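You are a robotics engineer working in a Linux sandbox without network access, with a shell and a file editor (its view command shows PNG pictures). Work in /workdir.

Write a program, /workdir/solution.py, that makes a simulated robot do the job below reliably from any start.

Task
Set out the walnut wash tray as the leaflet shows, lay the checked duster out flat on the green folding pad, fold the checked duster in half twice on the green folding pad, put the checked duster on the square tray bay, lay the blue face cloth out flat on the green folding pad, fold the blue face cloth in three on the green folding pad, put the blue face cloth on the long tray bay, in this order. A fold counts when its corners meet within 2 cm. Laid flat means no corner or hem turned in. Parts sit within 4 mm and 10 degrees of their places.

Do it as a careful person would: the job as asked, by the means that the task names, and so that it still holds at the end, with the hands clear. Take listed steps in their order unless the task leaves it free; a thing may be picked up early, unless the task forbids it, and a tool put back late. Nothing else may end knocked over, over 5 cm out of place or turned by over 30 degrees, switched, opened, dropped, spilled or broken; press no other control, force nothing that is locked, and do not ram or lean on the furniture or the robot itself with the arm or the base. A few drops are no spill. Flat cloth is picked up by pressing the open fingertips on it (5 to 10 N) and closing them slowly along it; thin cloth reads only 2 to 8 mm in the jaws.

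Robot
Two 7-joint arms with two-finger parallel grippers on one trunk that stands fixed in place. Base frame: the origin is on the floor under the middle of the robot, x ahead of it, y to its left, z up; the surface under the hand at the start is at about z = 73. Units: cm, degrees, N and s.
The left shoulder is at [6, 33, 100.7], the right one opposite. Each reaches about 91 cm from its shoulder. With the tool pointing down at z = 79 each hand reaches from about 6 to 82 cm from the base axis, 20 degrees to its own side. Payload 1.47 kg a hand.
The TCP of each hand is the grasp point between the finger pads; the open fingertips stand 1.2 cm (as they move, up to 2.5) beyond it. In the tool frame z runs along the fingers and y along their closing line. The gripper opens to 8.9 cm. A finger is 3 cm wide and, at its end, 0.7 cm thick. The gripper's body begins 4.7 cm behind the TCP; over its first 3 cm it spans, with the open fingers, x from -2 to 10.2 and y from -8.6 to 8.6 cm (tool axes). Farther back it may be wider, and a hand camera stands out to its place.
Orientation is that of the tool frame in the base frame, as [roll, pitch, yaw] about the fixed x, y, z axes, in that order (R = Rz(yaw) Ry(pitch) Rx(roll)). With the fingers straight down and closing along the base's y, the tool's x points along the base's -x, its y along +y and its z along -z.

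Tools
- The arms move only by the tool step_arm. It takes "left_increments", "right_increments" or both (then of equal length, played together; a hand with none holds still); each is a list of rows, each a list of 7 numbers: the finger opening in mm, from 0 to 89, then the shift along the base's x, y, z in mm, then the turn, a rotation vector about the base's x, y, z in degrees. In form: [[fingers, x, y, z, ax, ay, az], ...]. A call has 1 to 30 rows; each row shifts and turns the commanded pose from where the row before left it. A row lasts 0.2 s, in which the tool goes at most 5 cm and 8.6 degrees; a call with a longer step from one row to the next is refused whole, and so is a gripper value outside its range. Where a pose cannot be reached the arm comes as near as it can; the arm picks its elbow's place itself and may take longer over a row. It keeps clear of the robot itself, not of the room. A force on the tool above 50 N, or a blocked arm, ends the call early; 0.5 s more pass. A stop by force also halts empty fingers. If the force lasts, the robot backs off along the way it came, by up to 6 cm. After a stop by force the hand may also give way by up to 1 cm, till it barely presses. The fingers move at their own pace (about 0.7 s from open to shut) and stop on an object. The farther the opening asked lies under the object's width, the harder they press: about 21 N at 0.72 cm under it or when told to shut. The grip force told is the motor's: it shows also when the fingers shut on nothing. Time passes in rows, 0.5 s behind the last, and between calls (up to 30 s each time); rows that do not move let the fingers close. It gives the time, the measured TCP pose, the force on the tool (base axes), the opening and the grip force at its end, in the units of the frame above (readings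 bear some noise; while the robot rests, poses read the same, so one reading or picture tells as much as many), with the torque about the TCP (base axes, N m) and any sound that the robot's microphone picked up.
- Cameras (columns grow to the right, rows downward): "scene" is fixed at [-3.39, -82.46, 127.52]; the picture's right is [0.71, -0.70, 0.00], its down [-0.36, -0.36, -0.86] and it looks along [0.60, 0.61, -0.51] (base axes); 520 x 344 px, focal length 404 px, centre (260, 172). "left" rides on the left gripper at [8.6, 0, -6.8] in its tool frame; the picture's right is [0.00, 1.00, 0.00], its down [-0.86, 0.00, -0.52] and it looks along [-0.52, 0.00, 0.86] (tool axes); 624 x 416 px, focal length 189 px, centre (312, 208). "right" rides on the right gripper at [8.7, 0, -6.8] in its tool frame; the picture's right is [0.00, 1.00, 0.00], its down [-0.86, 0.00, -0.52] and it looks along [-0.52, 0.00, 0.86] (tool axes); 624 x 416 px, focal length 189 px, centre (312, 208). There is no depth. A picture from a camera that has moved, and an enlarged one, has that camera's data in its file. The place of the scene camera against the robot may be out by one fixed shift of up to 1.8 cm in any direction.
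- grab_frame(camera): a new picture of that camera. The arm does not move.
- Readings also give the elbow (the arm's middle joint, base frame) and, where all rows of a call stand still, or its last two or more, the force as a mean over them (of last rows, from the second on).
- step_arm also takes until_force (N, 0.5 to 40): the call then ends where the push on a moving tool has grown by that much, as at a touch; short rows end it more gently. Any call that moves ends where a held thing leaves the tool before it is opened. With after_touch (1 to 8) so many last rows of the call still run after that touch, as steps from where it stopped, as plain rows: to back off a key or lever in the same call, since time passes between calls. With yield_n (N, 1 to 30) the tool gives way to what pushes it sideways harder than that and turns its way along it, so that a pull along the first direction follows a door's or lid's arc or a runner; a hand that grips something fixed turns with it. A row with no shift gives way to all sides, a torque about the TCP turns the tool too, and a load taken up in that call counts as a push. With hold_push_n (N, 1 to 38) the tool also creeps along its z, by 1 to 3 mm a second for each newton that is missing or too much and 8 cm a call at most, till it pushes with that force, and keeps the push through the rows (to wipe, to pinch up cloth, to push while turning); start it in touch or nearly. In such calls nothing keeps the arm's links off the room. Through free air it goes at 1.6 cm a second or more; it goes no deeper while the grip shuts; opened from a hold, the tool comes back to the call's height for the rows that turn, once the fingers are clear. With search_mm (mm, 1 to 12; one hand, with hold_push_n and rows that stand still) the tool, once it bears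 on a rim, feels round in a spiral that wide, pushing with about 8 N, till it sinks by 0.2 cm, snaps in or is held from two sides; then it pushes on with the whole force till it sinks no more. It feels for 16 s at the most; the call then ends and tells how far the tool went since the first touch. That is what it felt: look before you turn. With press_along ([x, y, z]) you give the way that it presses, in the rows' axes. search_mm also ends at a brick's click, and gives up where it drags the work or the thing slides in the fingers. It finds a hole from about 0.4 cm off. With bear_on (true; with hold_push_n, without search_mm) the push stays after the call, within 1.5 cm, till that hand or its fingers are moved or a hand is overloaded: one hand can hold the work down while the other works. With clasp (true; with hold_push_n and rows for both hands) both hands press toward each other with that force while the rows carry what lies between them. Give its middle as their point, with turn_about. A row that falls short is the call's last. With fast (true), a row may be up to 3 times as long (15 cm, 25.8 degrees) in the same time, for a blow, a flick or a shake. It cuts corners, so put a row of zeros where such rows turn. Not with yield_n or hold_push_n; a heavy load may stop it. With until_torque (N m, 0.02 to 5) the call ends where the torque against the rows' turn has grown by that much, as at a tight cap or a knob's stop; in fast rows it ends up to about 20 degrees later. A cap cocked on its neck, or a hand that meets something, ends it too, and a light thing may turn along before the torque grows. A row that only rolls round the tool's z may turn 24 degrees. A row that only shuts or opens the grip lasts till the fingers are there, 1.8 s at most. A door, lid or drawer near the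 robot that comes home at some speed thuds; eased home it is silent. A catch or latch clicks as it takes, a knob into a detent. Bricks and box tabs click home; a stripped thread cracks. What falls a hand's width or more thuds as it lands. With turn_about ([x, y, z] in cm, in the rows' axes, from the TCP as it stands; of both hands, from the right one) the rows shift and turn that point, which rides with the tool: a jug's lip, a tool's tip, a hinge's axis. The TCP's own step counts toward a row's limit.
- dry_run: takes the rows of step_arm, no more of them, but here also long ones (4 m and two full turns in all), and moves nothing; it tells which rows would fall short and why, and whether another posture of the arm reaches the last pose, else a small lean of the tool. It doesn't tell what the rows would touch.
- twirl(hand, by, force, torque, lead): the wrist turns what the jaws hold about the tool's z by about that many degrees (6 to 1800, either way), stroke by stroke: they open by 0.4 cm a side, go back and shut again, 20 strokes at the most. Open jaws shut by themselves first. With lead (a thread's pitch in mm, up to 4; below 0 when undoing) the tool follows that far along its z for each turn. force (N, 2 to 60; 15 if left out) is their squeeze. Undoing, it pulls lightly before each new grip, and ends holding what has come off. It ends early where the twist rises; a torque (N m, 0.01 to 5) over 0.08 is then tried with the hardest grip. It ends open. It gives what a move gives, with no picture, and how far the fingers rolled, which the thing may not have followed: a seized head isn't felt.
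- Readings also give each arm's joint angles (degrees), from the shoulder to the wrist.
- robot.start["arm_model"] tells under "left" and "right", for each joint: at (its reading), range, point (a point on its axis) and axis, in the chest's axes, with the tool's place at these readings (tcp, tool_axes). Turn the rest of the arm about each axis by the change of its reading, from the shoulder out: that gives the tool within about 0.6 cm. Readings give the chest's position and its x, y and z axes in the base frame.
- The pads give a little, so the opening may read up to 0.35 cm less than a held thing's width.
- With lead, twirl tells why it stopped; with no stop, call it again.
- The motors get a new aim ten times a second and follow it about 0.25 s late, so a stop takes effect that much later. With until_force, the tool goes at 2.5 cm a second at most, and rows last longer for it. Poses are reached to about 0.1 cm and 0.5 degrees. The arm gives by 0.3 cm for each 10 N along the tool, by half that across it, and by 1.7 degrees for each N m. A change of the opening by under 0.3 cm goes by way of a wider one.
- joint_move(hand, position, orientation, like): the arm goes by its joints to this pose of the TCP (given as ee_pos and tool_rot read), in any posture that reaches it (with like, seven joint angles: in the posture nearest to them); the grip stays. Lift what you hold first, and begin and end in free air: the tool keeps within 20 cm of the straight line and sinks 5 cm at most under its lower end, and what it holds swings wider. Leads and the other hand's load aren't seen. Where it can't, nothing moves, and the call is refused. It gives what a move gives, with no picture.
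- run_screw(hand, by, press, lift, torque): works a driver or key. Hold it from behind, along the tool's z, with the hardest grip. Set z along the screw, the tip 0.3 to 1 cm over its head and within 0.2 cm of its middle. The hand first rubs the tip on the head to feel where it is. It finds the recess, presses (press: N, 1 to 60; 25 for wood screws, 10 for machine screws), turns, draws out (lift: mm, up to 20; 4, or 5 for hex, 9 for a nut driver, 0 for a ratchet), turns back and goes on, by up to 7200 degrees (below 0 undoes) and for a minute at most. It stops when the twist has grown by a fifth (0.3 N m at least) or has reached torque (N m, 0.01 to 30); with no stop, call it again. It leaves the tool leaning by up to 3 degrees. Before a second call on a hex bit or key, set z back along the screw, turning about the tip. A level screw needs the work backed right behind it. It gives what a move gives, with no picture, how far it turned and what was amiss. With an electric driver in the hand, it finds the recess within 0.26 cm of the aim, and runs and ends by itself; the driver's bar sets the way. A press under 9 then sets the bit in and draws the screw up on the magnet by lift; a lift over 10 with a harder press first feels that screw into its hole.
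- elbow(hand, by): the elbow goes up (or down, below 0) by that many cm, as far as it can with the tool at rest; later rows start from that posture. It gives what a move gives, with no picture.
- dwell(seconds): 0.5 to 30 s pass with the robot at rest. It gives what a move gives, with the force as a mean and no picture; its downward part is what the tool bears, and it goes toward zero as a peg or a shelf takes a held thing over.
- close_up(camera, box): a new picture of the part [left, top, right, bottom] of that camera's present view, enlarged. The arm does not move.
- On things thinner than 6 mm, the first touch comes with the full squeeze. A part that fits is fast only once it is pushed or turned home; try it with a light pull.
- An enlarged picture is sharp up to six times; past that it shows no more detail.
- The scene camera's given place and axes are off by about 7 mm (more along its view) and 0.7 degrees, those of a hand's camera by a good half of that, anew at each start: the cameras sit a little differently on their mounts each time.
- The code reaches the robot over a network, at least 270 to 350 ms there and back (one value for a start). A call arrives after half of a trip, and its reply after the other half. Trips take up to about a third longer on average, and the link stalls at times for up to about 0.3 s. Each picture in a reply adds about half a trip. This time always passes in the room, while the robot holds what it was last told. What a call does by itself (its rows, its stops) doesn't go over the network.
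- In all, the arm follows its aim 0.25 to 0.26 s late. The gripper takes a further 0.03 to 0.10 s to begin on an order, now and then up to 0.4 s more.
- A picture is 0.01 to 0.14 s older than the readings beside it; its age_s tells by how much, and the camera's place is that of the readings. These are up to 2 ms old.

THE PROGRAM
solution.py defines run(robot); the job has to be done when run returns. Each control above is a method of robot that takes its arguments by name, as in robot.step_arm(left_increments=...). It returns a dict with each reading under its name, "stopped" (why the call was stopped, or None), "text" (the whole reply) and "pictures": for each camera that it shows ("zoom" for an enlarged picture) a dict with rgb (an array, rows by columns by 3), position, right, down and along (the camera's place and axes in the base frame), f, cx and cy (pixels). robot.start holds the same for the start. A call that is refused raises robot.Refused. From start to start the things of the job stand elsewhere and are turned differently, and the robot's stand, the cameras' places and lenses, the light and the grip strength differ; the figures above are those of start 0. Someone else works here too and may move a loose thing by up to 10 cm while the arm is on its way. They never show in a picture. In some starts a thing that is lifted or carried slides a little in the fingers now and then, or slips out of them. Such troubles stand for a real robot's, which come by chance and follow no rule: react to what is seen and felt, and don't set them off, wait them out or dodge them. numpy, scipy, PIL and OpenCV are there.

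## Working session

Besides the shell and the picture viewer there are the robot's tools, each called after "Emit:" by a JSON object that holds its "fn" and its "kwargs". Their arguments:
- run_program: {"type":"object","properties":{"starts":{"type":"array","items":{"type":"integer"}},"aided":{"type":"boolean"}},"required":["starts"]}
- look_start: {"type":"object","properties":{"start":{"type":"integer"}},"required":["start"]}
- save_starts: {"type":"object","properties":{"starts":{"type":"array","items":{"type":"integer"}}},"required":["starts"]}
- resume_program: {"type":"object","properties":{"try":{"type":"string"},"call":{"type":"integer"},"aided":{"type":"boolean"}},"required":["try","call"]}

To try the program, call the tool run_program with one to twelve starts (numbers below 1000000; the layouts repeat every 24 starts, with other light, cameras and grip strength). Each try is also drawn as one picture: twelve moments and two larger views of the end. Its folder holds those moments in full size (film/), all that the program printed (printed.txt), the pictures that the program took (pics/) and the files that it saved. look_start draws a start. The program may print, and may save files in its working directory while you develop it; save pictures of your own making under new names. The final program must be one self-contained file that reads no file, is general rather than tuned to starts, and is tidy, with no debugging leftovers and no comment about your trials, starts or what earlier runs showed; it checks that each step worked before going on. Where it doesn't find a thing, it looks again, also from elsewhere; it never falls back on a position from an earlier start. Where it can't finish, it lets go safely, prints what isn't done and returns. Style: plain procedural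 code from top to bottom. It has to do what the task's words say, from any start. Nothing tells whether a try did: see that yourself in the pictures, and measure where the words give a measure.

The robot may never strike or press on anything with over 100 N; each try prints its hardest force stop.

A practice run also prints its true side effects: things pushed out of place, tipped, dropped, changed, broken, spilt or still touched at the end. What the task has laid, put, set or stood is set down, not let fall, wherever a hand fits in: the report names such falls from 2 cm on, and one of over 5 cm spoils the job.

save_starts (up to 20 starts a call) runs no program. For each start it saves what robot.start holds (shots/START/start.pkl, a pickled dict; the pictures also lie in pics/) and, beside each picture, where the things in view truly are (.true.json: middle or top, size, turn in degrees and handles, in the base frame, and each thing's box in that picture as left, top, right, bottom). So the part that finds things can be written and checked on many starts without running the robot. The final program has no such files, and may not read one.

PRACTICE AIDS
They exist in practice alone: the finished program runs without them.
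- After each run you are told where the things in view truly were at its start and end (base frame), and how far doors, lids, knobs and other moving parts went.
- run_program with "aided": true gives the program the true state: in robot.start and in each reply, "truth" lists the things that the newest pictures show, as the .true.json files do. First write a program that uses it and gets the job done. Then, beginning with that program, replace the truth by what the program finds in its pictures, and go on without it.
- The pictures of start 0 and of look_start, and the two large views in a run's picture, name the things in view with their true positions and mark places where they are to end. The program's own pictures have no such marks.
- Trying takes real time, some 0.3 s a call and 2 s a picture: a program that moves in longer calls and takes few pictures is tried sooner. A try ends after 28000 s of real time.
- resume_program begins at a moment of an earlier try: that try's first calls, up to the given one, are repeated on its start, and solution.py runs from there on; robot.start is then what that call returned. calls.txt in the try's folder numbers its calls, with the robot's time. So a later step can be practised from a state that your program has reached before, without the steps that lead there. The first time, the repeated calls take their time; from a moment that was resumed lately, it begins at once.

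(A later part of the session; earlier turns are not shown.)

View /workdir/dev/m.png

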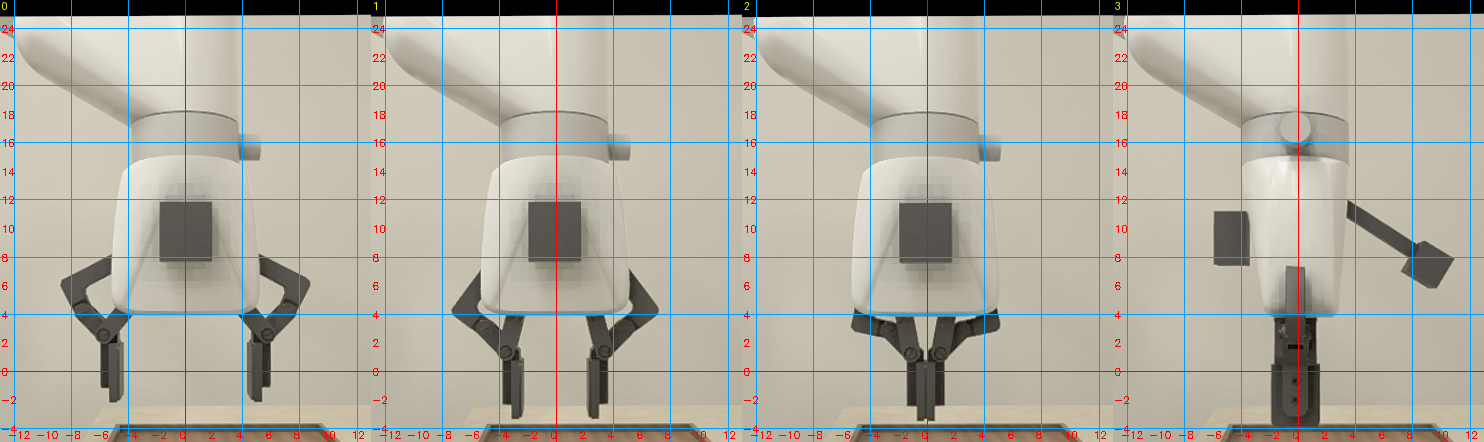

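```bash
cd /workdir; ls; ls src dev runs | head -120; wc -l src/*; cat src/a_base.py
```

```text
dev
pics
runs
shots
solution.py
src
start0
dev:
cal.py
col.py
lib0.py
lib1.py
m.png
m2.png
m_right0.png
m_right1.png
m_scene0.png
m_scene1.png
mm.py
mont.py
off.py
pairs.py
t1.py
t2.py
t3.py
t4.py
t5.py
t6.py
tray.py

runs:
003_start0
004_start1
004_start1007
004_start2
004_start24
004_start25
004_start3
004_start4
004_start48
004_start5
004_start6
005_start1
006_start0
006_start1
006_start2
006_start3
006_start4
006_start5
007_start0
007_start1
007_start2
007_start3
007_start4
007_start5
007_start6
007_start7
008_start10
008_start11
008_start12
008_start13
008_start14
008_start15
008_start8
008_start9
009_start13
010_start0
010_start1
010_start10
010_start11
010_start2
010_start3
010_start4
010_start5
010_start6
010_start7
010_start8
010_start9
011_start0

src:
a_base.py
c_cloth.py
x_exp1.py
x_grip.py
  435 src/a_base.py
  280 src/c_cloth.py
  116 src/x_exp1.py
    8 src/x_grip.py
  839 total
import math
import re
import time, pickle  # DEV

import cv2
import numpy as np
from scipy.ndimage import gaussian_filter1d, map_coordinates
from scipy.optimize import least_squares
from scipy.spatial.transform import Rotation

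# Lengths are in cm, angles in degrees, jaw openings in mm.
HANDS = ('left', 'right')
SIDE = {'left': 1, 'right': -1}
OTHER = {'left': 'right', 'right': 'left'}
OUTWARD = {'left': 270, 'right': 90}        # yaw at which a hand's camera is on its outer side
FINGERS_DOWN = np.diag([-1.0, 1.0, -1.0])
CAMERA_PLACE = np.array([8.6, 0.0, -6.8])   # in the tool frame
TIP = 2.5                                   # the fingertips stand this far beyond the TCP
TABLE_Z = 73.0
PAD_Z = 73.3
PAD_HALF = 17.0
PAD_COLOUR = np.array([72.0, 88.0, 80.0])   # every picture is balanced so that the pad has this colour
UP = np.array([0.0, 0.0, 1.0])

state = {}


class Trouble(Exception):
    """A step did not work."""


def log(*a):  # DEV
    open('log.txt', 'a').write(f"{state['reading']['clock']:.0f}s #{state['npic']} " + ' '.join(str(np.round(x, 2).tolist()) if isinstance(x, (np.ndarray, float)) else str(x) for x in a) + '\n')  # DEV
def tell(tag):  # DEV
    r = state['reading']; log(f"[{tag}] rt={time.time()-state['t0']:.0f} L{r['left_ee_pos']} w{r['left_width']} R{r['right_ee_pos']} w{r['right_width']}")  # DEV
# ---------------------------------------------------------------- geometry

def unit(v):
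    return np.asarray(v, float) / max(np.linalg.norm(v), 1e-9)


def norm(v):
    return float(np.linalg.norm(v))


def cross(a, b):
    return a[..., 0] * b[..., 1] - a[..., 1] * b[..., 0]


def left_of(v):
    return np.array([-v[1], v[0]])


def heading(v):
    return math.degrees(math.atan2(v[1], v[0]))


def direction(angle):
    return np.array([math.cos(math.radians(angle)), math.sin(math.radians(angle))])


def at(xy, z):
    return np.array([xy[0], xy[1], z], float)


def nearest_turn(angle, to, period):
    return to + (angle - to + period / 2) % period - period / 2


# ---------------------------------------------------------------- moving the arms
# An attitude is (yaw, lean x, lean y): the tool is turned by the yaw, which is counted on
# through the wrist's range, and its fingertips are then swung towards the lean's direction.

def tool_axes(attitude):
    lean = Rotation.from_rotvec([attitude[2], -attitude[1], 0], degrees=True)
    return (lean * Rotation.from_euler('z', attitude[0], degrees=True)).as_matrix() @ FINGERS_DOWN


def keep(reply):
    if 'left_ee_pos' in reply:
        state['reading'] = reply
    state['replies'].append({k: v for k, v in reply.items() if k != 'pictures'})  # DEV
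    state['npic'] += len(reply.get('pictures') or {})  # DEV
    return reply


def place(hand):
    return np.array(state['reading'][hand + '_ee_pos'], float)


def axes(hand):
    return Rotation.from_euler('xyz', state['reading'][hand + '_tool_rot'], degrees=True).as_matrix()


def jaws(hand):
    return state['reading'][hand + '_width']


def bearing(hand, point):
    return heading(np.asarray(point)[:2] - state['shoulder'][hand][:2])


def attitude_of(hand):
    """The measured attitude, with the yaw that the wrist's last joint tells."""
    fingers = axes(hand)[:, 2]
    lean = unit(fingers[:2]) * math.degrees(math.acos(np.clip(-fingers[2], -1, 1)))
    turned = Rotation.from_rotvec([-lean[1], lean[0], 0], degrees=True).as_matrix() @ axes(hand) @ FINGERS_DOWN
    wrist = bearing(hand, place(hand)) + 180 + SIDE[hand] * state['reading'][hand + '_joint angles'][6]
    return np.array([nearest_turn(heading(turned[:, 0]), wrist, 360), *lean])


def begin(robot):
    state.clear()
    state.update(robot=robot, reading=robot.start)
    state.update(t0=time.time(), replies=[], npic=0); keep(robot.start)  # DEV
    model, chest = robot.start['arm_model'], np.array(robot.start['chest position'])
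    state['shoulder'] = {hand: chest + model[hand]['point'][0] for hand in HANDS}
    state['attitude'] = {hand: attitude_of(hand) for hand in HANDS}
    state['grip'] = {hand: 89 for hand in HANDS}
    state['mount'] = {hand: np.zeros(7) for hand in HANDS}
    state['gain'] = {hand: np.ones(3) for hand in HANDS}


def in_reach(hand, point, attitude):
    """Whether the wrist is near enough to the shoulder."""
    fingers = tool_axes(attitude)[:, 2]
    wrist = np.asarray(point) - 24.7 * fingers - state['shoulder'][hand]
    along = wrist @ fingers
    return math.hypot(along, norm(wrist - along * fingers) - 7.6) < 62.5


def leaned_to_reach(hand, point, attitude):
    """The attitude, leaned away from the shoulder as far as the point needs."""
    away = np.r_[0, direction(bearing(hand, point))]
    for lean in range(0, 80, 2):
        if in_reach(hand, point, attitude + lean * away):
            return attitude + lean * away
    return attitude


def goal(point=None, yaw=None, lean=None, grip=None):
    """Where a hand is to go; what is left out stays as it is."""
    return point, yaw, lean, grip


def waypoints(legs, hands):
    """One pose and opening for each row. A leg maps hands to goals, and may give
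    'step' (cm a row), 'rows' (the least number) and 'ease' (the jaws move along with the rows)."""
    now = {h: np.r_[place(h), state['attitude'][h], state['grip'][h]] for h in hands}
    points = []
    for leg in legs:
        ends, count = {}, leg.get('rows', 1)
        for h in hands:
            end = now[h].copy()
            for part, value in zip((slice(0, 3), 3, slice(4, 6), 6), leg.get(h, goal())):
                if value is not None:
                    end[part] = value
            end[3:6] = leaned_to_reach(h, end[:3], end[3:6])
            turn = norm(end[3:6] - now[h][3:6])
            count = max(count, math.ceil(norm(end[:3] - now[h][:3]) / leg.get('step', 4.5)), math.ceil(turn / 8))
            ends[h] = end
        for i in range(1, count + 1):
            points.append({h: now[h] + (ends[h] - now[h]) * i / count for h in hands})
            if not leg.get('ease'):
                for h in hands:
                    points[-1][h][6] = ends[h][6]
        now = ends
    return points


def increments(points, hands):
    """The rows that lead through the waypoints, and the waypoint that each row belongs to."""
    now = {h: (place(h), axes(h)) for h in hands}
    rows, owners = {h: [] for h in hands}, []
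    for i, point in enumerate(points):
        steps = {}
        for h in hands:
            after = point[h][:3], tool_axes(point[h][3:6])
            turn = Rotation.from_matrix(after[1] @ now[h][1].T).as_rotvec(degrees=True)
            steps[h], now[h] = np.r_[10 * (after[0] - now[h][0]), turn], after
        parts = max(1, *(math.ceil(max(norm(s[:3]) / 49.5, norm(s[3:]) / 8.55)) for s in steps.values()))
        for h in hands:
            rows[h] += [[float(np.clip(point[h][6], 0, 89)), *(steps[h] / parts).tolist()]] * parts
        owners += [i] * parts
    return {h + '_increments': rows[h][:30] for h in hands}, owners[:31]


def move(*legs, **options):
    """Runs the legs. Returns True if a touch that was asked for ended them."""
    hands = [h for h in HANDS if any(h in leg for leg in legs)]
    points = waypoints(legs, hands)
    while points:
        rows, owners = increments(points, hands)
        reply = keep(state['robot'].step_arm(**rows, **options))
        early = re.search(r'row (\d+)', reply['text'])
        done = min(int(early.group(1)) if early else 30, len(owners))
        last = points[owners[done - 1]]
        for h in hands:
            state['attitude'][h], state['grip'][h] = last[h][3:6], last[h][6]
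        stopped = reply['stopped']
        if early: log('early', reply['text'].split('\n')[-1][:110])  # DEV
        if stopped and 'as was asked' in stopped:
            return True
        if stopped and 'left the tool' not in stopped:
            for h in hands:
                state['attitude'][h] = attitude_of(h)
            raise Trouble('a hand met something')
        points = points[owners[done - 1] + 1:] if early or done == len(owners) else points[owners[done]:]
    if 'hold_push_n' not in options:
        for h in hands:
            off = Rotation.from_matrix(axes(h) @ tool_axes(last[h][3:6]).T).magnitude()
            if norm(place(h) - last[h][:3]) > 2 or math.degrees(off) > 8:
                state['attitude'][h] = attitude_of(h)
                log('short', h, last[h], place(h), state['attitude'][h], state['reading'][h + '_joint angles'])  # DEV
                raise Trouble('the %s hand did not get there' % h)
    return False


def tidy_posture(hand):
    """Brings the elbow up over the line from shoulder to hand, if the arm can."""
    side, angle = SIDE[hand], bearing(hand, place(hand))
    joints = state['reading'][hand + '_joint angles']
    if abs(joints[2]) < 40:
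        return
    like = [-side * angle, 0, 0, 120, 0, 60, side * (state['attitude'][hand][0] - angle - 180)]
    try:
        keep(state['robot'].joint_move(hand=hand, position=place(hand).tolist(), like=[float(a) for a in like],
                                       orientation=list(state['reading'][hand + '_tool_rot'])))
    except state['robot'].Refused:
        return
    state['attitude'][hand] = attitude_of(hand)


def yaw_to_close_along(hand, point, closing, prefer):
    """The yaw, within the wrist's range, at which the jaws close along that direction."""
    middle = bearing(hand, point) + 180
    yaw = nearest_turn(heading(closing) + 90, prefer, 180)
    return yaw - 180 * np.sign(yaw - middle) if abs(yaw - middle) > 168 else yaw


def park(hand):
    """A goal that keeps the hand high up and to its own side of the pad."""
    pad = state['pad']
    return goal([min(pad[0] - 5, 40), pad[1] + 33 * SIDE[hand], 104], OUTWARD[hand], (0, 0), 89)


# ---------------------------------------------------------------- cameras

def project(pic, points):
    d = np.asarray(points, float) - pic['position']
    depth = d @ pic['along']
    return np.stack([pic['cx'] + pic['f'] * (d @ pic['right']) / depth,
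                     pic['cy'] + pic['f'] * (d @ pic['down']) / depth], -1)


def rays(pic, pixels):
    pixels = np.asarray(pixels, float)
    return pic['along'] + ((pixels[..., :1] - pic['cx']) * pic['right']
                           + (pixels[..., 1:] - pic['cy']) * pic['down']) / pic['f']


def on_plane(pic, pixels, z):
    d = rays(pic, pixels)
    return (pic['position'] + d * (z - pic['position'][2]) / d[..., 2:])[..., :2]


def triangulate(pics, pixels):
    a, b = np.zeros((3, 3)), np.zeros(3)
    for pic, pixel in zip(pics, pixels):
        d = unit(rays(pic, pixel))
        across = np.eye(3) - np.outer(d, d)
        a += across
        b += across @ pic['position']
    return np.linalg.solve(a, b)


def remounted(pic, mount):
    """The picture with its camera shifted, turned and refocused by the mount's seven errors."""
    frame = np.stack([pic['right'], pic['down'], pic['along']], 1)
    right, down, along = (frame @ Rotation.from_rotvec(mount[3:6], degrees=True).as_matrix()).T
    return dict(pic, position=pic['position'] + frame @ mount[:3], right=right, down=down, along=along,
                f=pic['f'] * (1 + mount[6] / 100))


def develop(hand, pic):
    pic = dict(pic, **{key: np.array(pic[key], float) for key in ('position', 'right', 'down', 'along')})
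    pic['rgb'] = (np.asarray(pic['rgb']) * state['gain'][hand]).astype(np.float32)
    return remounted(pic, state['mount'][hand])


def picture(hand):
    return develop(hand, keep(state['robot'].grab_frame(camera=hand))['pictures'][hand])


def close_up(hand, point, half):
    """An enlarged picture that takes in so many cm above and below the point."""
    frame = axes(hand)
    view = dict(position=place(hand) + frame @ CAMERA_PLACE, right=frame[:, 1], down=frame @ [-0.856, 0, -0.517],
                along=frame @ [-0.517, 0, 0.856], f=189.3, cx=312, cy=208)
    rows = min(half * view['f'] / ((np.asarray(point) - view['position']) @ view['along']), 207)
    size = np.array([1.5 * rows, rows])
    middle = np.clip(project(view, point), size, [624, 416] - size)
    box = [int(v) for v in np.r_[middle - size, middle + size]]
    return develop(hand, keep(state['robot'].close_up(camera=hand, box=box))['pictures']['zoom'])


def viewpoint(point, height, yaw, tip=20):
    """A goal with the camera straight over the point; tip swings the fingers towards the camera's side."""
    lean = -tip * direction(yaw)
    return goal(np.asarray(point) + height * UP - tool_axes([yaw, *lean]) @ CAMERA_PLACE, yaw, lean, 89)


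def sample(pic, image, points):
    """The image's values where the points appear; not a number outside the picture."""
    pixels = project(pic, points) - 0.5
    return map_coordinates(image, [pixels[..., 1], pixels[..., 0]], order=1, cval=np.nan)


def hues(pic, blur=0.8):
    """How much redder and how much bluer than green each pixel is (logarithms), and its green."""
    rgb = cv2.GaussianBlur(pic['rgb'], (0, 0), blur) + 2
    return np.log(rgb[..., 0] / rgb[..., 1]), np.log(rgb[..., 2] / rgb[..., 1]), rgb[..., 1]


def patches(mask, least):
    """The connected parts of the mask that have so many pixels, largest first."""
    count, labels, stats, _ = cv2.connectedComponentsWithStats(mask.astype(np.uint8))
    order = 1 + np.argsort(-stats[1:, cv2.CC_STAT_AREA])
    return [labels == i for i in order if stats[i, cv2.CC_STAT_AREA] >= least]


def border(mask):
    lines = cv2.findContours(mask.astype(np.uint8), cv2.RETR_EXTERNAL, cv2.CHAIN_APPROX_NONE)[0]
    return max(lines, key=len)[:, 0] + 0.5


def all_pixels(pic):
    rows, columns = pic['rgb'].shape[:2]
    return np.stack(np.meshgrid(np.arange(columns), np.arange(rows)), -1) + 0.5


# ---------------------------------------------------------------- the pad, and the cameras' mounts

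def rough_pad(pic):
    """Middle and turn of the dark green square in the picture, or None."""
    red, blue, green = hues(pic, 1.5)
    bright = (green > np.percentile(green, 70)) & (pic['rgb'].max(2) < 250)
    if not bright.any():
        return None
    red, blue, green = red - np.median(red[bright]), blue - np.median(blue[bright]), green / np.median(green[bright])
    for patch in patches((abs(red + 0.27) < 0.13) & (abs(blue - 0.05) < 0.1) & (green > 0.2) & (green < 0.7), 1500):
        middle, size, turn = cv2.minAreaRect(on_plane(pic, border(patch), PAD_Z).astype(np.float32))
        if max(abs(size[0] - 2 * PAD_HALF), abs(size[1] - 2 * PAD_HALF)) < 4:
            return np.array([*middle, nearest_turn(turn, 0, 90)])
    return None


def pad_edges(pad):
    """Points along the pad's four edges, and their outward normals."""
    normals = np.repeat([direction(pad[2] + 90 * k) for k in range(4)], 40, 0)
    along = np.tile(np.linspace(-16, 16, 40), 4)[:, None]
    return pad[:2] + PAD_HALF * normals + along * normals[:, ::-1] * [-1, 1], normals


def pad_edge_pixels(pic, pad, reach):
    """Where the pad gives way to the table near each edge point, and at which points this is seen."""
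    points, normals = pad_edges(pad)
    lines = points[:, None] + normals[:, None] * np.arange(-reach, reach, 0.04)[:, None]
    lines = np.dstack([lines, np.full(lines.shape[:2], PAD_Z)])
    red, green = sample(pic, pic['rgb'][..., 0], lines), sample(pic, pic['rgb'][..., 1], lines)
    inside, outside = red[:, :3].mean(1), red[:, -3:].mean(1)
    seen = np.nonzero((green[:, :3].mean(1) > 1.1 * inside) & (inside > 25) & (outside > 1.8 * inside)
                      & (green[:, -3:].mean(1) > 0.8 * outside))[0]
    half, red, pixels = (inside + outside)[seen] / 2, red[seen], project(pic, lines[seen])
    row, i = np.arange(len(seen)), np.argmax(red > half[:, None], 1).clip(1)
    part = ((half - red[row, i - 1]) / np.maximum(red[row, i] - red[row, i - 1], 1e-3)).clip(0, 1)
    return pixels[row, i - 1] + (pixels[row, i] - pixels[row, i - 1]) * part[:, None], seen


def fit_mount(pics, pad):
    """The mount errors and the pad's place that best explain the pad's edges in the pictures."""
    fit = np.r_[np.zeros(7), pad, PAD_Z]
    for reach in (1.8, 0.9, 0.7):
        found = [pad_edge_pixels(remounted(pic, fit[:7]), fit[7:10], reach) for pic in pics]

        def misfit(x):
            points, normals = pad_edges(x[7:10])
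            gaps = [((on_plane(remounted(pic, x[:7]), pixels, x[10]) - points[seen]) * normals[seen]).sum(1)
                    for pic, (pixels, seen) in zip(pics, found)]
            return np.r_[np.concatenate(gaps) / 0.03, x[:6] / 0.5, x[6] / 2, (x[10] - PAD_Z) / 0.1]

        result = least_squares(misfit, fit, loss='soft_l1')
        fit = result.x
    log('mount', fit, [len(s) for _, s in found], float(np.median(abs(result.fun)) * 0.03))  # DEV
    if min(len(seen) for _, seen in found) < 40 or np.median(abs(result.fun)) > 3:
        raise Trouble('the edges of the pad are not clear')
    return fit[:7], fit[7:10]


def find_pad(hand):
    """Looks down on the table from several places until the pad shows."""
    for x, y in ((42, 0), (42, 15), (42, -15), (32, 0), (52, 0)):
        move({hand: viewpoint([x, y, PAD_Z], 38, OUTWARD[hand], 15)})
        pad = rough_pad(picture(hand))
        if pad is not None:
            return pad
    raise Trouble('the green pad was not found')


def calibrate(hand):
    """Balances the hand camera's colours on the pad, and finds its mount errors from three views of it."""
    pad, side, pics = state['pad'], SIDE[hand], []
    for shift, height, yaw, tip in (((0, 3 * side), 36, OUTWARD[hand], 15), ((8, 0), 25, 180, -5),
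                                    ((0, -3 * side), 32, 360 - OUTWARD[hand], 30)):
        move({hand: viewpoint(at(pad[:2] + shift, PAD_Z), height, yaw, tip)})
        pics.append(picture(hand))
    grid = np.array([at(pad[:2] + [x, y], PAD_Z) for x in range(-10, 11, 2) for y in range(-10, 11, 2)])
    gain = PAD_COLOUR / [np.nanmedian(sample(pics[0], pics[0]['rgb'][..., k], grid)) for k in range(3)]
    pics = [dict(pic, rgb=(pic['rgb'] * gain).astype(np.float32)) for pic in pics]
    state['mount'][hand], state['pad'] = fit_mount(pics, pad)
    state['gain'][hand] = gain


def get_ready():
    """Finds the pad and calibrates both hand cameras on it."""
    move({h: goal([38, 38 * SIDE[h], 104], lean=(0, 0), grip=89) for h in HANDS})
    move({h: goal(yaw=OUTWARD[h]) for h in HANDS})
    for hand in HANDS:
        tidy_posture(hand)
    state['pad'] = find_pad('left')
    for hand in HANDS:
        calibrate(hand)
        move({hand: park(hand)})
```

```bash
cd /workdir; cat src/c_cloth.py
```

```text
# ---------------------------------------------------------------- seeing cloth

DUSTER, FACE_CLOTH = 'checked duster', 'blue face cloth'
CLOTH_SIZE = {DUSTER: 28.0, FACE_CLOTH: 25.5}
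CLOTH_Z = PAD_Z + 0.2


def cloth_mask(pic, cloth, blur=0.8):
    red, blue, green = hues(pic, blur)
    if cloth == DUSTER:
        mask = (red > 0.12) & (blue > 0.02 - 0.25 * red) & (red > blue)
    else:
        mask = (blue > 0.1) & (red < -0.1) & (red > -0.4 - 2 * blue)
    mask &= pic['rgb'].max(2) > 35
    found = patches(cv2.morphologyEx(mask.astype(np.uint8), cv2.MORPH_CLOSE, np.ones((5, 5), np.uint8)), 150)
    return found[0] if found else None


def outline(pic, cloth, z=CLOTH_Z):
    """The cloth's outline on the table, anticlockwise with a point every millimetre, or None."""
    mask = cloth_mask(pic, cloth)
    if mask is None:
        return None
    line = gaussian_filter1d(on_plane(pic, border(mask), z), 1.0, axis=0, mode='wrap')
    if cross(line, np.roll(line, -1, 0)).sum() < 0:
        line = line[::-1]
    line = np.vstack([line, line[:1]])
    run = np.r_[0, np.cumsum(np.linalg.norm(np.diff(line, axis=0), axis=1))]
    return np.stack([np.interp(np.arange(0, run[-1], 0.1), run, line[:, k]) for k in range(2)], 1)


def area(line):
    return cross(line, np.roll(line, -1, 0)).sum() / 2


def straight_line(points):
    """A point on the best line through the points, its direction, and their scatter about it."""
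    middle = points.mean(0)
    _, spread, ways = np.linalg.svd(points - middle, full_matrices=False)
    return middle, ways[0], spread[1] / math.sqrt(len(points))


def corners(line):
    """The outline's convex corners, each with a 'flaw' that is small for a true corner of the cloth."""
    count, found = len(line), []
    before, after = line - np.roll(line, 15, 0), np.roll(line, -15, 0) - line
    turn = np.degrees(np.arctan2(cross(before, after), (before * after).sum(1)))
    for i in np.nonzero(turn > 45)[0]:
        if turn[i] < turn[(i + np.arange(-15, 16)) % count].max():
            continue
        (m0, back, r0), (m1, on, r1) = [straight_line(line[(i + way * np.arange(5, 35)) % count]) for way in (-1, 1)]
        back, on = back * np.sign(back @ (m0 - line[i])), on * np.sign(on @ (m1 - line[i]))
        if abs(cross(back, on)) < 0.3:
            continue
        point = m0 + back * cross(m1 - m0, on) / cross(back, on)
        angle = math.degrees(math.acos(back @ on))
        flaw = abs(angle - 90) / 20 + max(r0, r1) / 0.12 + norm(point - line[i]) / 0.6
        found.append(dict(index=i, point=point, back=back, on=on, angle=angle, flaw=flaw))
    return found


def quadrangle(line):
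    """The four corners, anticlockwise, in which the outline's straightened sides meet."""
    box = cv2.boxPoints(cv2.minAreaRect(line.astype(np.float32))).astype(float)
    if area(box) < 0:
        box = box[::-1]
    ends = [int(np.argmin(np.linalg.norm(line - corner, axis=1))) for corner in box]
    sides = []
    for first, last in zip(ends, np.roll(ends, -1)):
        count = (last - first) % len(line)
        if count < 20:
            return box
        sides.append(straight_line(line[(first + np.arange(count // 10, count - count // 10)) % len(line)]))
    points = []
    for (m0, d0, _), (m1, d1, _) in zip(sides[-1:] + sides[:-1], sides):
        if abs(cross(d0, d1)) < 0.5:
            return box
        points.append(m0 + d0 * cross(m1 - m0, d1) / cross(d0, d1))
    return np.array(points)


def side_lengths(quad):
    return np.linalg.norm(np.roll(quad, -1, 0) - quad, axis=1)


def corner_gaps(line, quad):
    return np.array([np.linalg.norm(line - corner, axis=1).min() for corner in quad])


def look_at_pad(cloth):
    """Both hands draw back, and the left camera takes the cloth's outline from over the pad."""
    middle = at(state['pad'], PAD_Z)
    move({'left': viewpoint(middle - [2, 0, 0], 38, 180), 'right': park('right')})
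    line = outline(close_up('left', middle, 21), cloth)
    if line is not None:  # DEV
        q = quadrangle(line); log('LOOK area', round(area(line)), 'sides', side_lengths(q).round(1), 'gaps', corner_gaps(line, q).round(1), 'mid', (q.mean(0) - middle[:2]).round(1), 'K', [(*(k['point'] - middle[:2]).round().astype(int).tolist(), round(k['angle']), round(float(k['flaw']), 1)) for k in corners(line)])  # DEV
    return line


# ---------------------------------------------------------------- handling cloth

def holds_cloth(hand):
    return jaws(hand) > 0.07


def pinch(grips, opening, force=7):
    """Presses the open fingertips on the cloth and closes them along it. grips maps hands to (place, yaw)."""
    move({h: goal(at(xy, PAD_Z + TIP + 7), yaw, (0, 0), opening) for h, (xy, yaw) in grips.items()},
         {h: goal(at(xy, PAD_Z + TIP + 0.7)) for h, (xy, _) in grips.items()})
    move({**{h: goal() for h in grips}, 'rows': 3}, {**{h: goal(grip=0) for h in grips}, 'rows': 5, 'ease': True},
         {'rows': 1}, hold_push_n=force)
    tell('pinched')  # DEV


def hanging_place():
    return np.array([min(state['pad'][0] - 3, 42), state['pad'][1], 122.0])


def inward(hand, lean):
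    return 0, -SIDE[hand] * lean


def pick_up_heap(cloth, line):
    """The left hand takes the heap near its outermost lobe and holds it up over the pad."""
    reach = np.linalg.norm(line - line.mean(0), axis=1) - 100 * (line[:, 0] < state['pad'][0] - PAD_HALF)
    lobe = line[np.argmax(reach)]
    way = unit(line[np.linalg.norm(line - lobe, axis=1) < 6].mean(0) - lobe)
    spot = lobe + 4 * way
    pinch({'left': (spot, yaw_to_close_along('left', spot, left_of(way), 225))}, 60)
    move({'left': goal(at(spot, 100))}, {'left': goal(hanging_place(), OUTWARD['left'], inward('left', 35))})
    if not holds_cloth('left'):
        raise Trouble('the cloth was not picked up')


def lowest_pixel(pic, cloth):
    mask = cloth_mask(pic, cloth)
    if mask is None:
        raise Trouble('the hanging cloth is not seen')
    pixels = all_pixels(pic)[mask]
    ray = rays(pic, pixels)
    slope = ray[:, 2] / np.abs(ray[:, 1])
    return pixels[slope < slope.min() + 1.5 / pic['f']].mean(0)


def take_lowest_point(hand, cloth):
    """The hand takes the lowest point of the cloth that hangs from the other. Returns the hanging length."""
    side, top = SIDE[hand], place(OTHER[hand])
    attitude = OUTWARD[hand], inward(hand, 70)
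    move({hand: goal([top[0], top[1] + 22 * side, 98], *attitude, 89)})
    pic = picture(hand)
    ray = rays(pic, lowest_pixel(pic, cloth))
    height = max(pic['position'][2] + ray[2] * (top[1] - pic['position'][1]) / ray[1] + 5.5, 89)
    pics = []
    for shift in (-7, 7):
        move({hand: goal([top[0] + shift, top[1] + 15 * side, height])})
        pics.append(picture(hand))
    tip = triangulate(pics, [lowest_pixel(pic, cloth) for pic in pics])
    log('tip', tip, 'len', norm(tip - top))  # DEV
    if norm((tip - top)[:2]) > 16 or not 12 < top[2] - tip[2] < 42:
        raise Trouble('the lowest point of the cloth is not clear')
    fingers = axes(hand)[:, 2]
    spot = tip + 1.6 * UP - 0.3 * fingers
    move({hand: goal(spot - 8 * fingers, grip=80)}, {hand: goal(spot), 'step': 3}, {hand: goal(grip=0), 'rows': 5})
    tell('took')  # DEV
    return norm(tip - top)


def hand_over(hand):
    """The hand that holds the low end goes up, while the other comes down and lets go."""
    giver, start, top = OTHER[hand], place(hand), hanging_place()
    span, legs = 0.85 * norm(start - place(giver)), []
    for part, angle in ((0.5, 55), (1, 110)):
        point = start + (top - start) * part
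        apart = span * np.array([0, SIDE[giver] * math.sin(math.radians(angle)), math.cos(math.radians(angle))])
        legs.append({hand: goal(point, lean=inward(hand, 70 - 35 * part)), 'step': 4,
                     giver: goal(point + apart, lean=inward(giver, 35))})
    move(*legs)
    move({giver: goal(grip=70), 'rows': 3}, {giver: goal(place(giver) + [0, 6 * SIDE[giver], 2])})


def take_opposite_corners(cloth, holder):
    """The hands take the lowest point in turn, until the cloth hangs at the length of its diagonal."""
    hand, taken = OTHER[holder], 0
    for _ in range(6):
        if not holds_cloth(OTHER[hand]):
            raise Trouble('the cloth slipped')
        length = take_lowest_point(hand, cloth)
        if not holds_cloth(hand):
            move({hand: goal(grip=89), 'rows': 3}, {hand: goal(place(hand) + [0, 9 * SIDE[hand], 2])})
            continue
        taken += 1
        if (taken > 1 and length > 1.05 * CLOTH_SIZE[cloth]) or taken == 4:
            return
        hand_over(hand)
        hand = OTHER[hand]
    raise Trouble('no corner was caught')


def abreast(middle, z, span, way, lean=(0, 0), splay=0):
    """Goals for both hands side by side, the left hand in the given direction from the right."""
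    return {h: goal(at(middle + SIDE[h] * span / 2 * way, z), OUTWARD[h] + heading(way) - 90,
                    np.asarray(lean) - SIDE[h] * splay * way) for h in HANDS}


def draw_down(pose, end, ahead, drop, drag=4):
    """Legs that lay hanging cloth down by drawing it along. pose(place, z) gives the hands' goals."""
    start = end - (drop + drag) * ahead
    return [pose(start, PAD_Z + drop + 5), {**pose(start + drag * ahead, PAD_Z + drop), 'step': 2.5},
            {**pose(end - 2 * ahead, PAD_Z + TIP + 2.5), 'step': 3}]


def let_go(hands, opening=45):
    move({**{h: goal(grip=opening) for h in hands}, 'rows': 4, 'ease': True},
         {h: goal(place(h) + 8 * UP) for h in hands})


def take_neighbouring_corner(cloth):
    """Lays the cloth as a triangle from its diagonal; the right hand goes over to the apex."""
    pad, size, across = state['pad'][:2], CLOTH_SIZE[cloth], np.array([0.0, 1.0])
    low = min(HANDS, key=lambda h: place(h)[2])
    span, side = norm(place('left') - place('right')) + 1, SIDE[low]
    middle = at(pad + [4, 0], 105)
    move({low: goal(middle + span * np.array([0, 0.33 * side, -0.3]), lean=inward(low, 50)),
          OTHER[low]: goal(middle - span * np.array([0, 0.33 * side, -0.3]), lean=inward(OTHER[low], 30))},
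         *draw_down(lambda xy, z: abreast(xy, z, span, across, splay=20), pad - [12, 0], np.array([-1, 0]), 0.66 * size),
         {**abreast(pad - [12, 0], PAD_Z + TIP + 0.5, span, across, splay=20), 'step': 2})
    move({'right': goal(grip=40), 'rows': 3}, {'right': goal(place('right') + [0, -3, 8])},
         {'right': viewpoint(at(pad - [0, 6], PAD_Z), 32, OUTWARD['right'], 15)})
    line = outline(close_up('right', at(pad, PAD_Z), 20), cloth)
    found = [] if line is None else corners(line)
    log('apex', [(*(k['point'] - pad).round().astype(int).tolist(), round(k['angle']), round(float(k['flaw']), 1), round(norm(k['point'] - place('left')[:2]))) for k in found])  # DEV
    found = [k for k in found if norm(k['point'] - place('left')[:2]) > 0.6 * size]
    if not found or not holds_cloth('left'):
        raise Trouble('no corner shows')
    apex = max(found, key=lambda k: k['point'][0] - 2 * k['flaw'])
    spot = apex['point'] + 2.0 * apex['on'] + 2.2 * apex['back']
    pinch({'right': (spot, yaw_to_close_along('right', spot, apex['back'], 90))}, 45)
    span = norm(place('left') - place('right'))
    move({h: goal(place(h) + 10 * UP) for h in HANDS}, abreast(pad + [5, 0], 106, span, across))
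    if not all(holds_cloth(h) for h in HANDS):
        raise Trouble('a corner slipped')
    move({**{h: goal(place(h) + [0, 3 * SIDE[h], 0]) for h in HANDS}, 'rows': 10}, until_force=2.5)
    tell('taut')  # DEV
    span = norm(place('left') - place('right')) - 0.7
    end = pad - [size / 2 - 2, 0]
    move(*draw_down(lambda xy, z: abreast(xy, z, span, across), end, np.array([-1, 0]), size - 2, 3),
         {**abreast(end, PAD_Z + TIP + 0.5, span, across), 'step': 2})
    let_go(HANDS)


def best_hem(cloth, line, facing):
    """Two corners that end a whole hem (the right-hand one first), and the hem's outward normal."""
    size, found, best = CLOTH_SIZE[cloth], [k for k in corners(line) if k['flaw'] < 3.5], None
    for first in found:
        for second in found:
            hem = second['point'] - first['point']
            if not 0.85 * size < norm(hem) < 1.08 * size or abs(unit(hem)[1]) < 0.7:
                continue
            between = line[np.arange(first['index'], first['index'] + (second['index'] - first['index']) % len(line)) % len(line)]
            bow, normal = np.abs(cross(between - first['point'], unit(hem))).max(), -left_of(unit(hem))
            flaw = first['flaw'] + second['flaw'] + bow + abs(norm(hem) - size) - 3 * facing * normal[0]
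            if bow < 3 and (best is None or flaw < best[0]):
                best = flaw, sorted([first['point'], second['point']], key=lambda p: p[1]), normal
    return best and best[1:]


def put_down_anyhow():
    """Lowers whatever cloth the hands hold onto the pad and lets go."""
    holders = [h for h in HANDS if state['grip'][h] < 5 and holds_cloth(h)]
    free = [h for h in HANDS if h not in holders]
    if free:
        move({**{h: goal(grip=89) for h in free}, 'rows': 3}, {h: goal(at(place(h), max(place(h)[2], 90))) for h in free},
             {h: park(h) for h in free})
    if holders:
        pad, span = state['pad'][:2], 16 * (len(holders) - 1)
        legs = [abreast(pad + [6, 0], 100, span, np.array([0.0, 1.0])), abreast(pad - [6, 0], 79, span, np.array([0.0, 1.0]))]
        move(*[{h: leg[h] for h in holders} for leg in legs])
        let_go(holders, 60)
```

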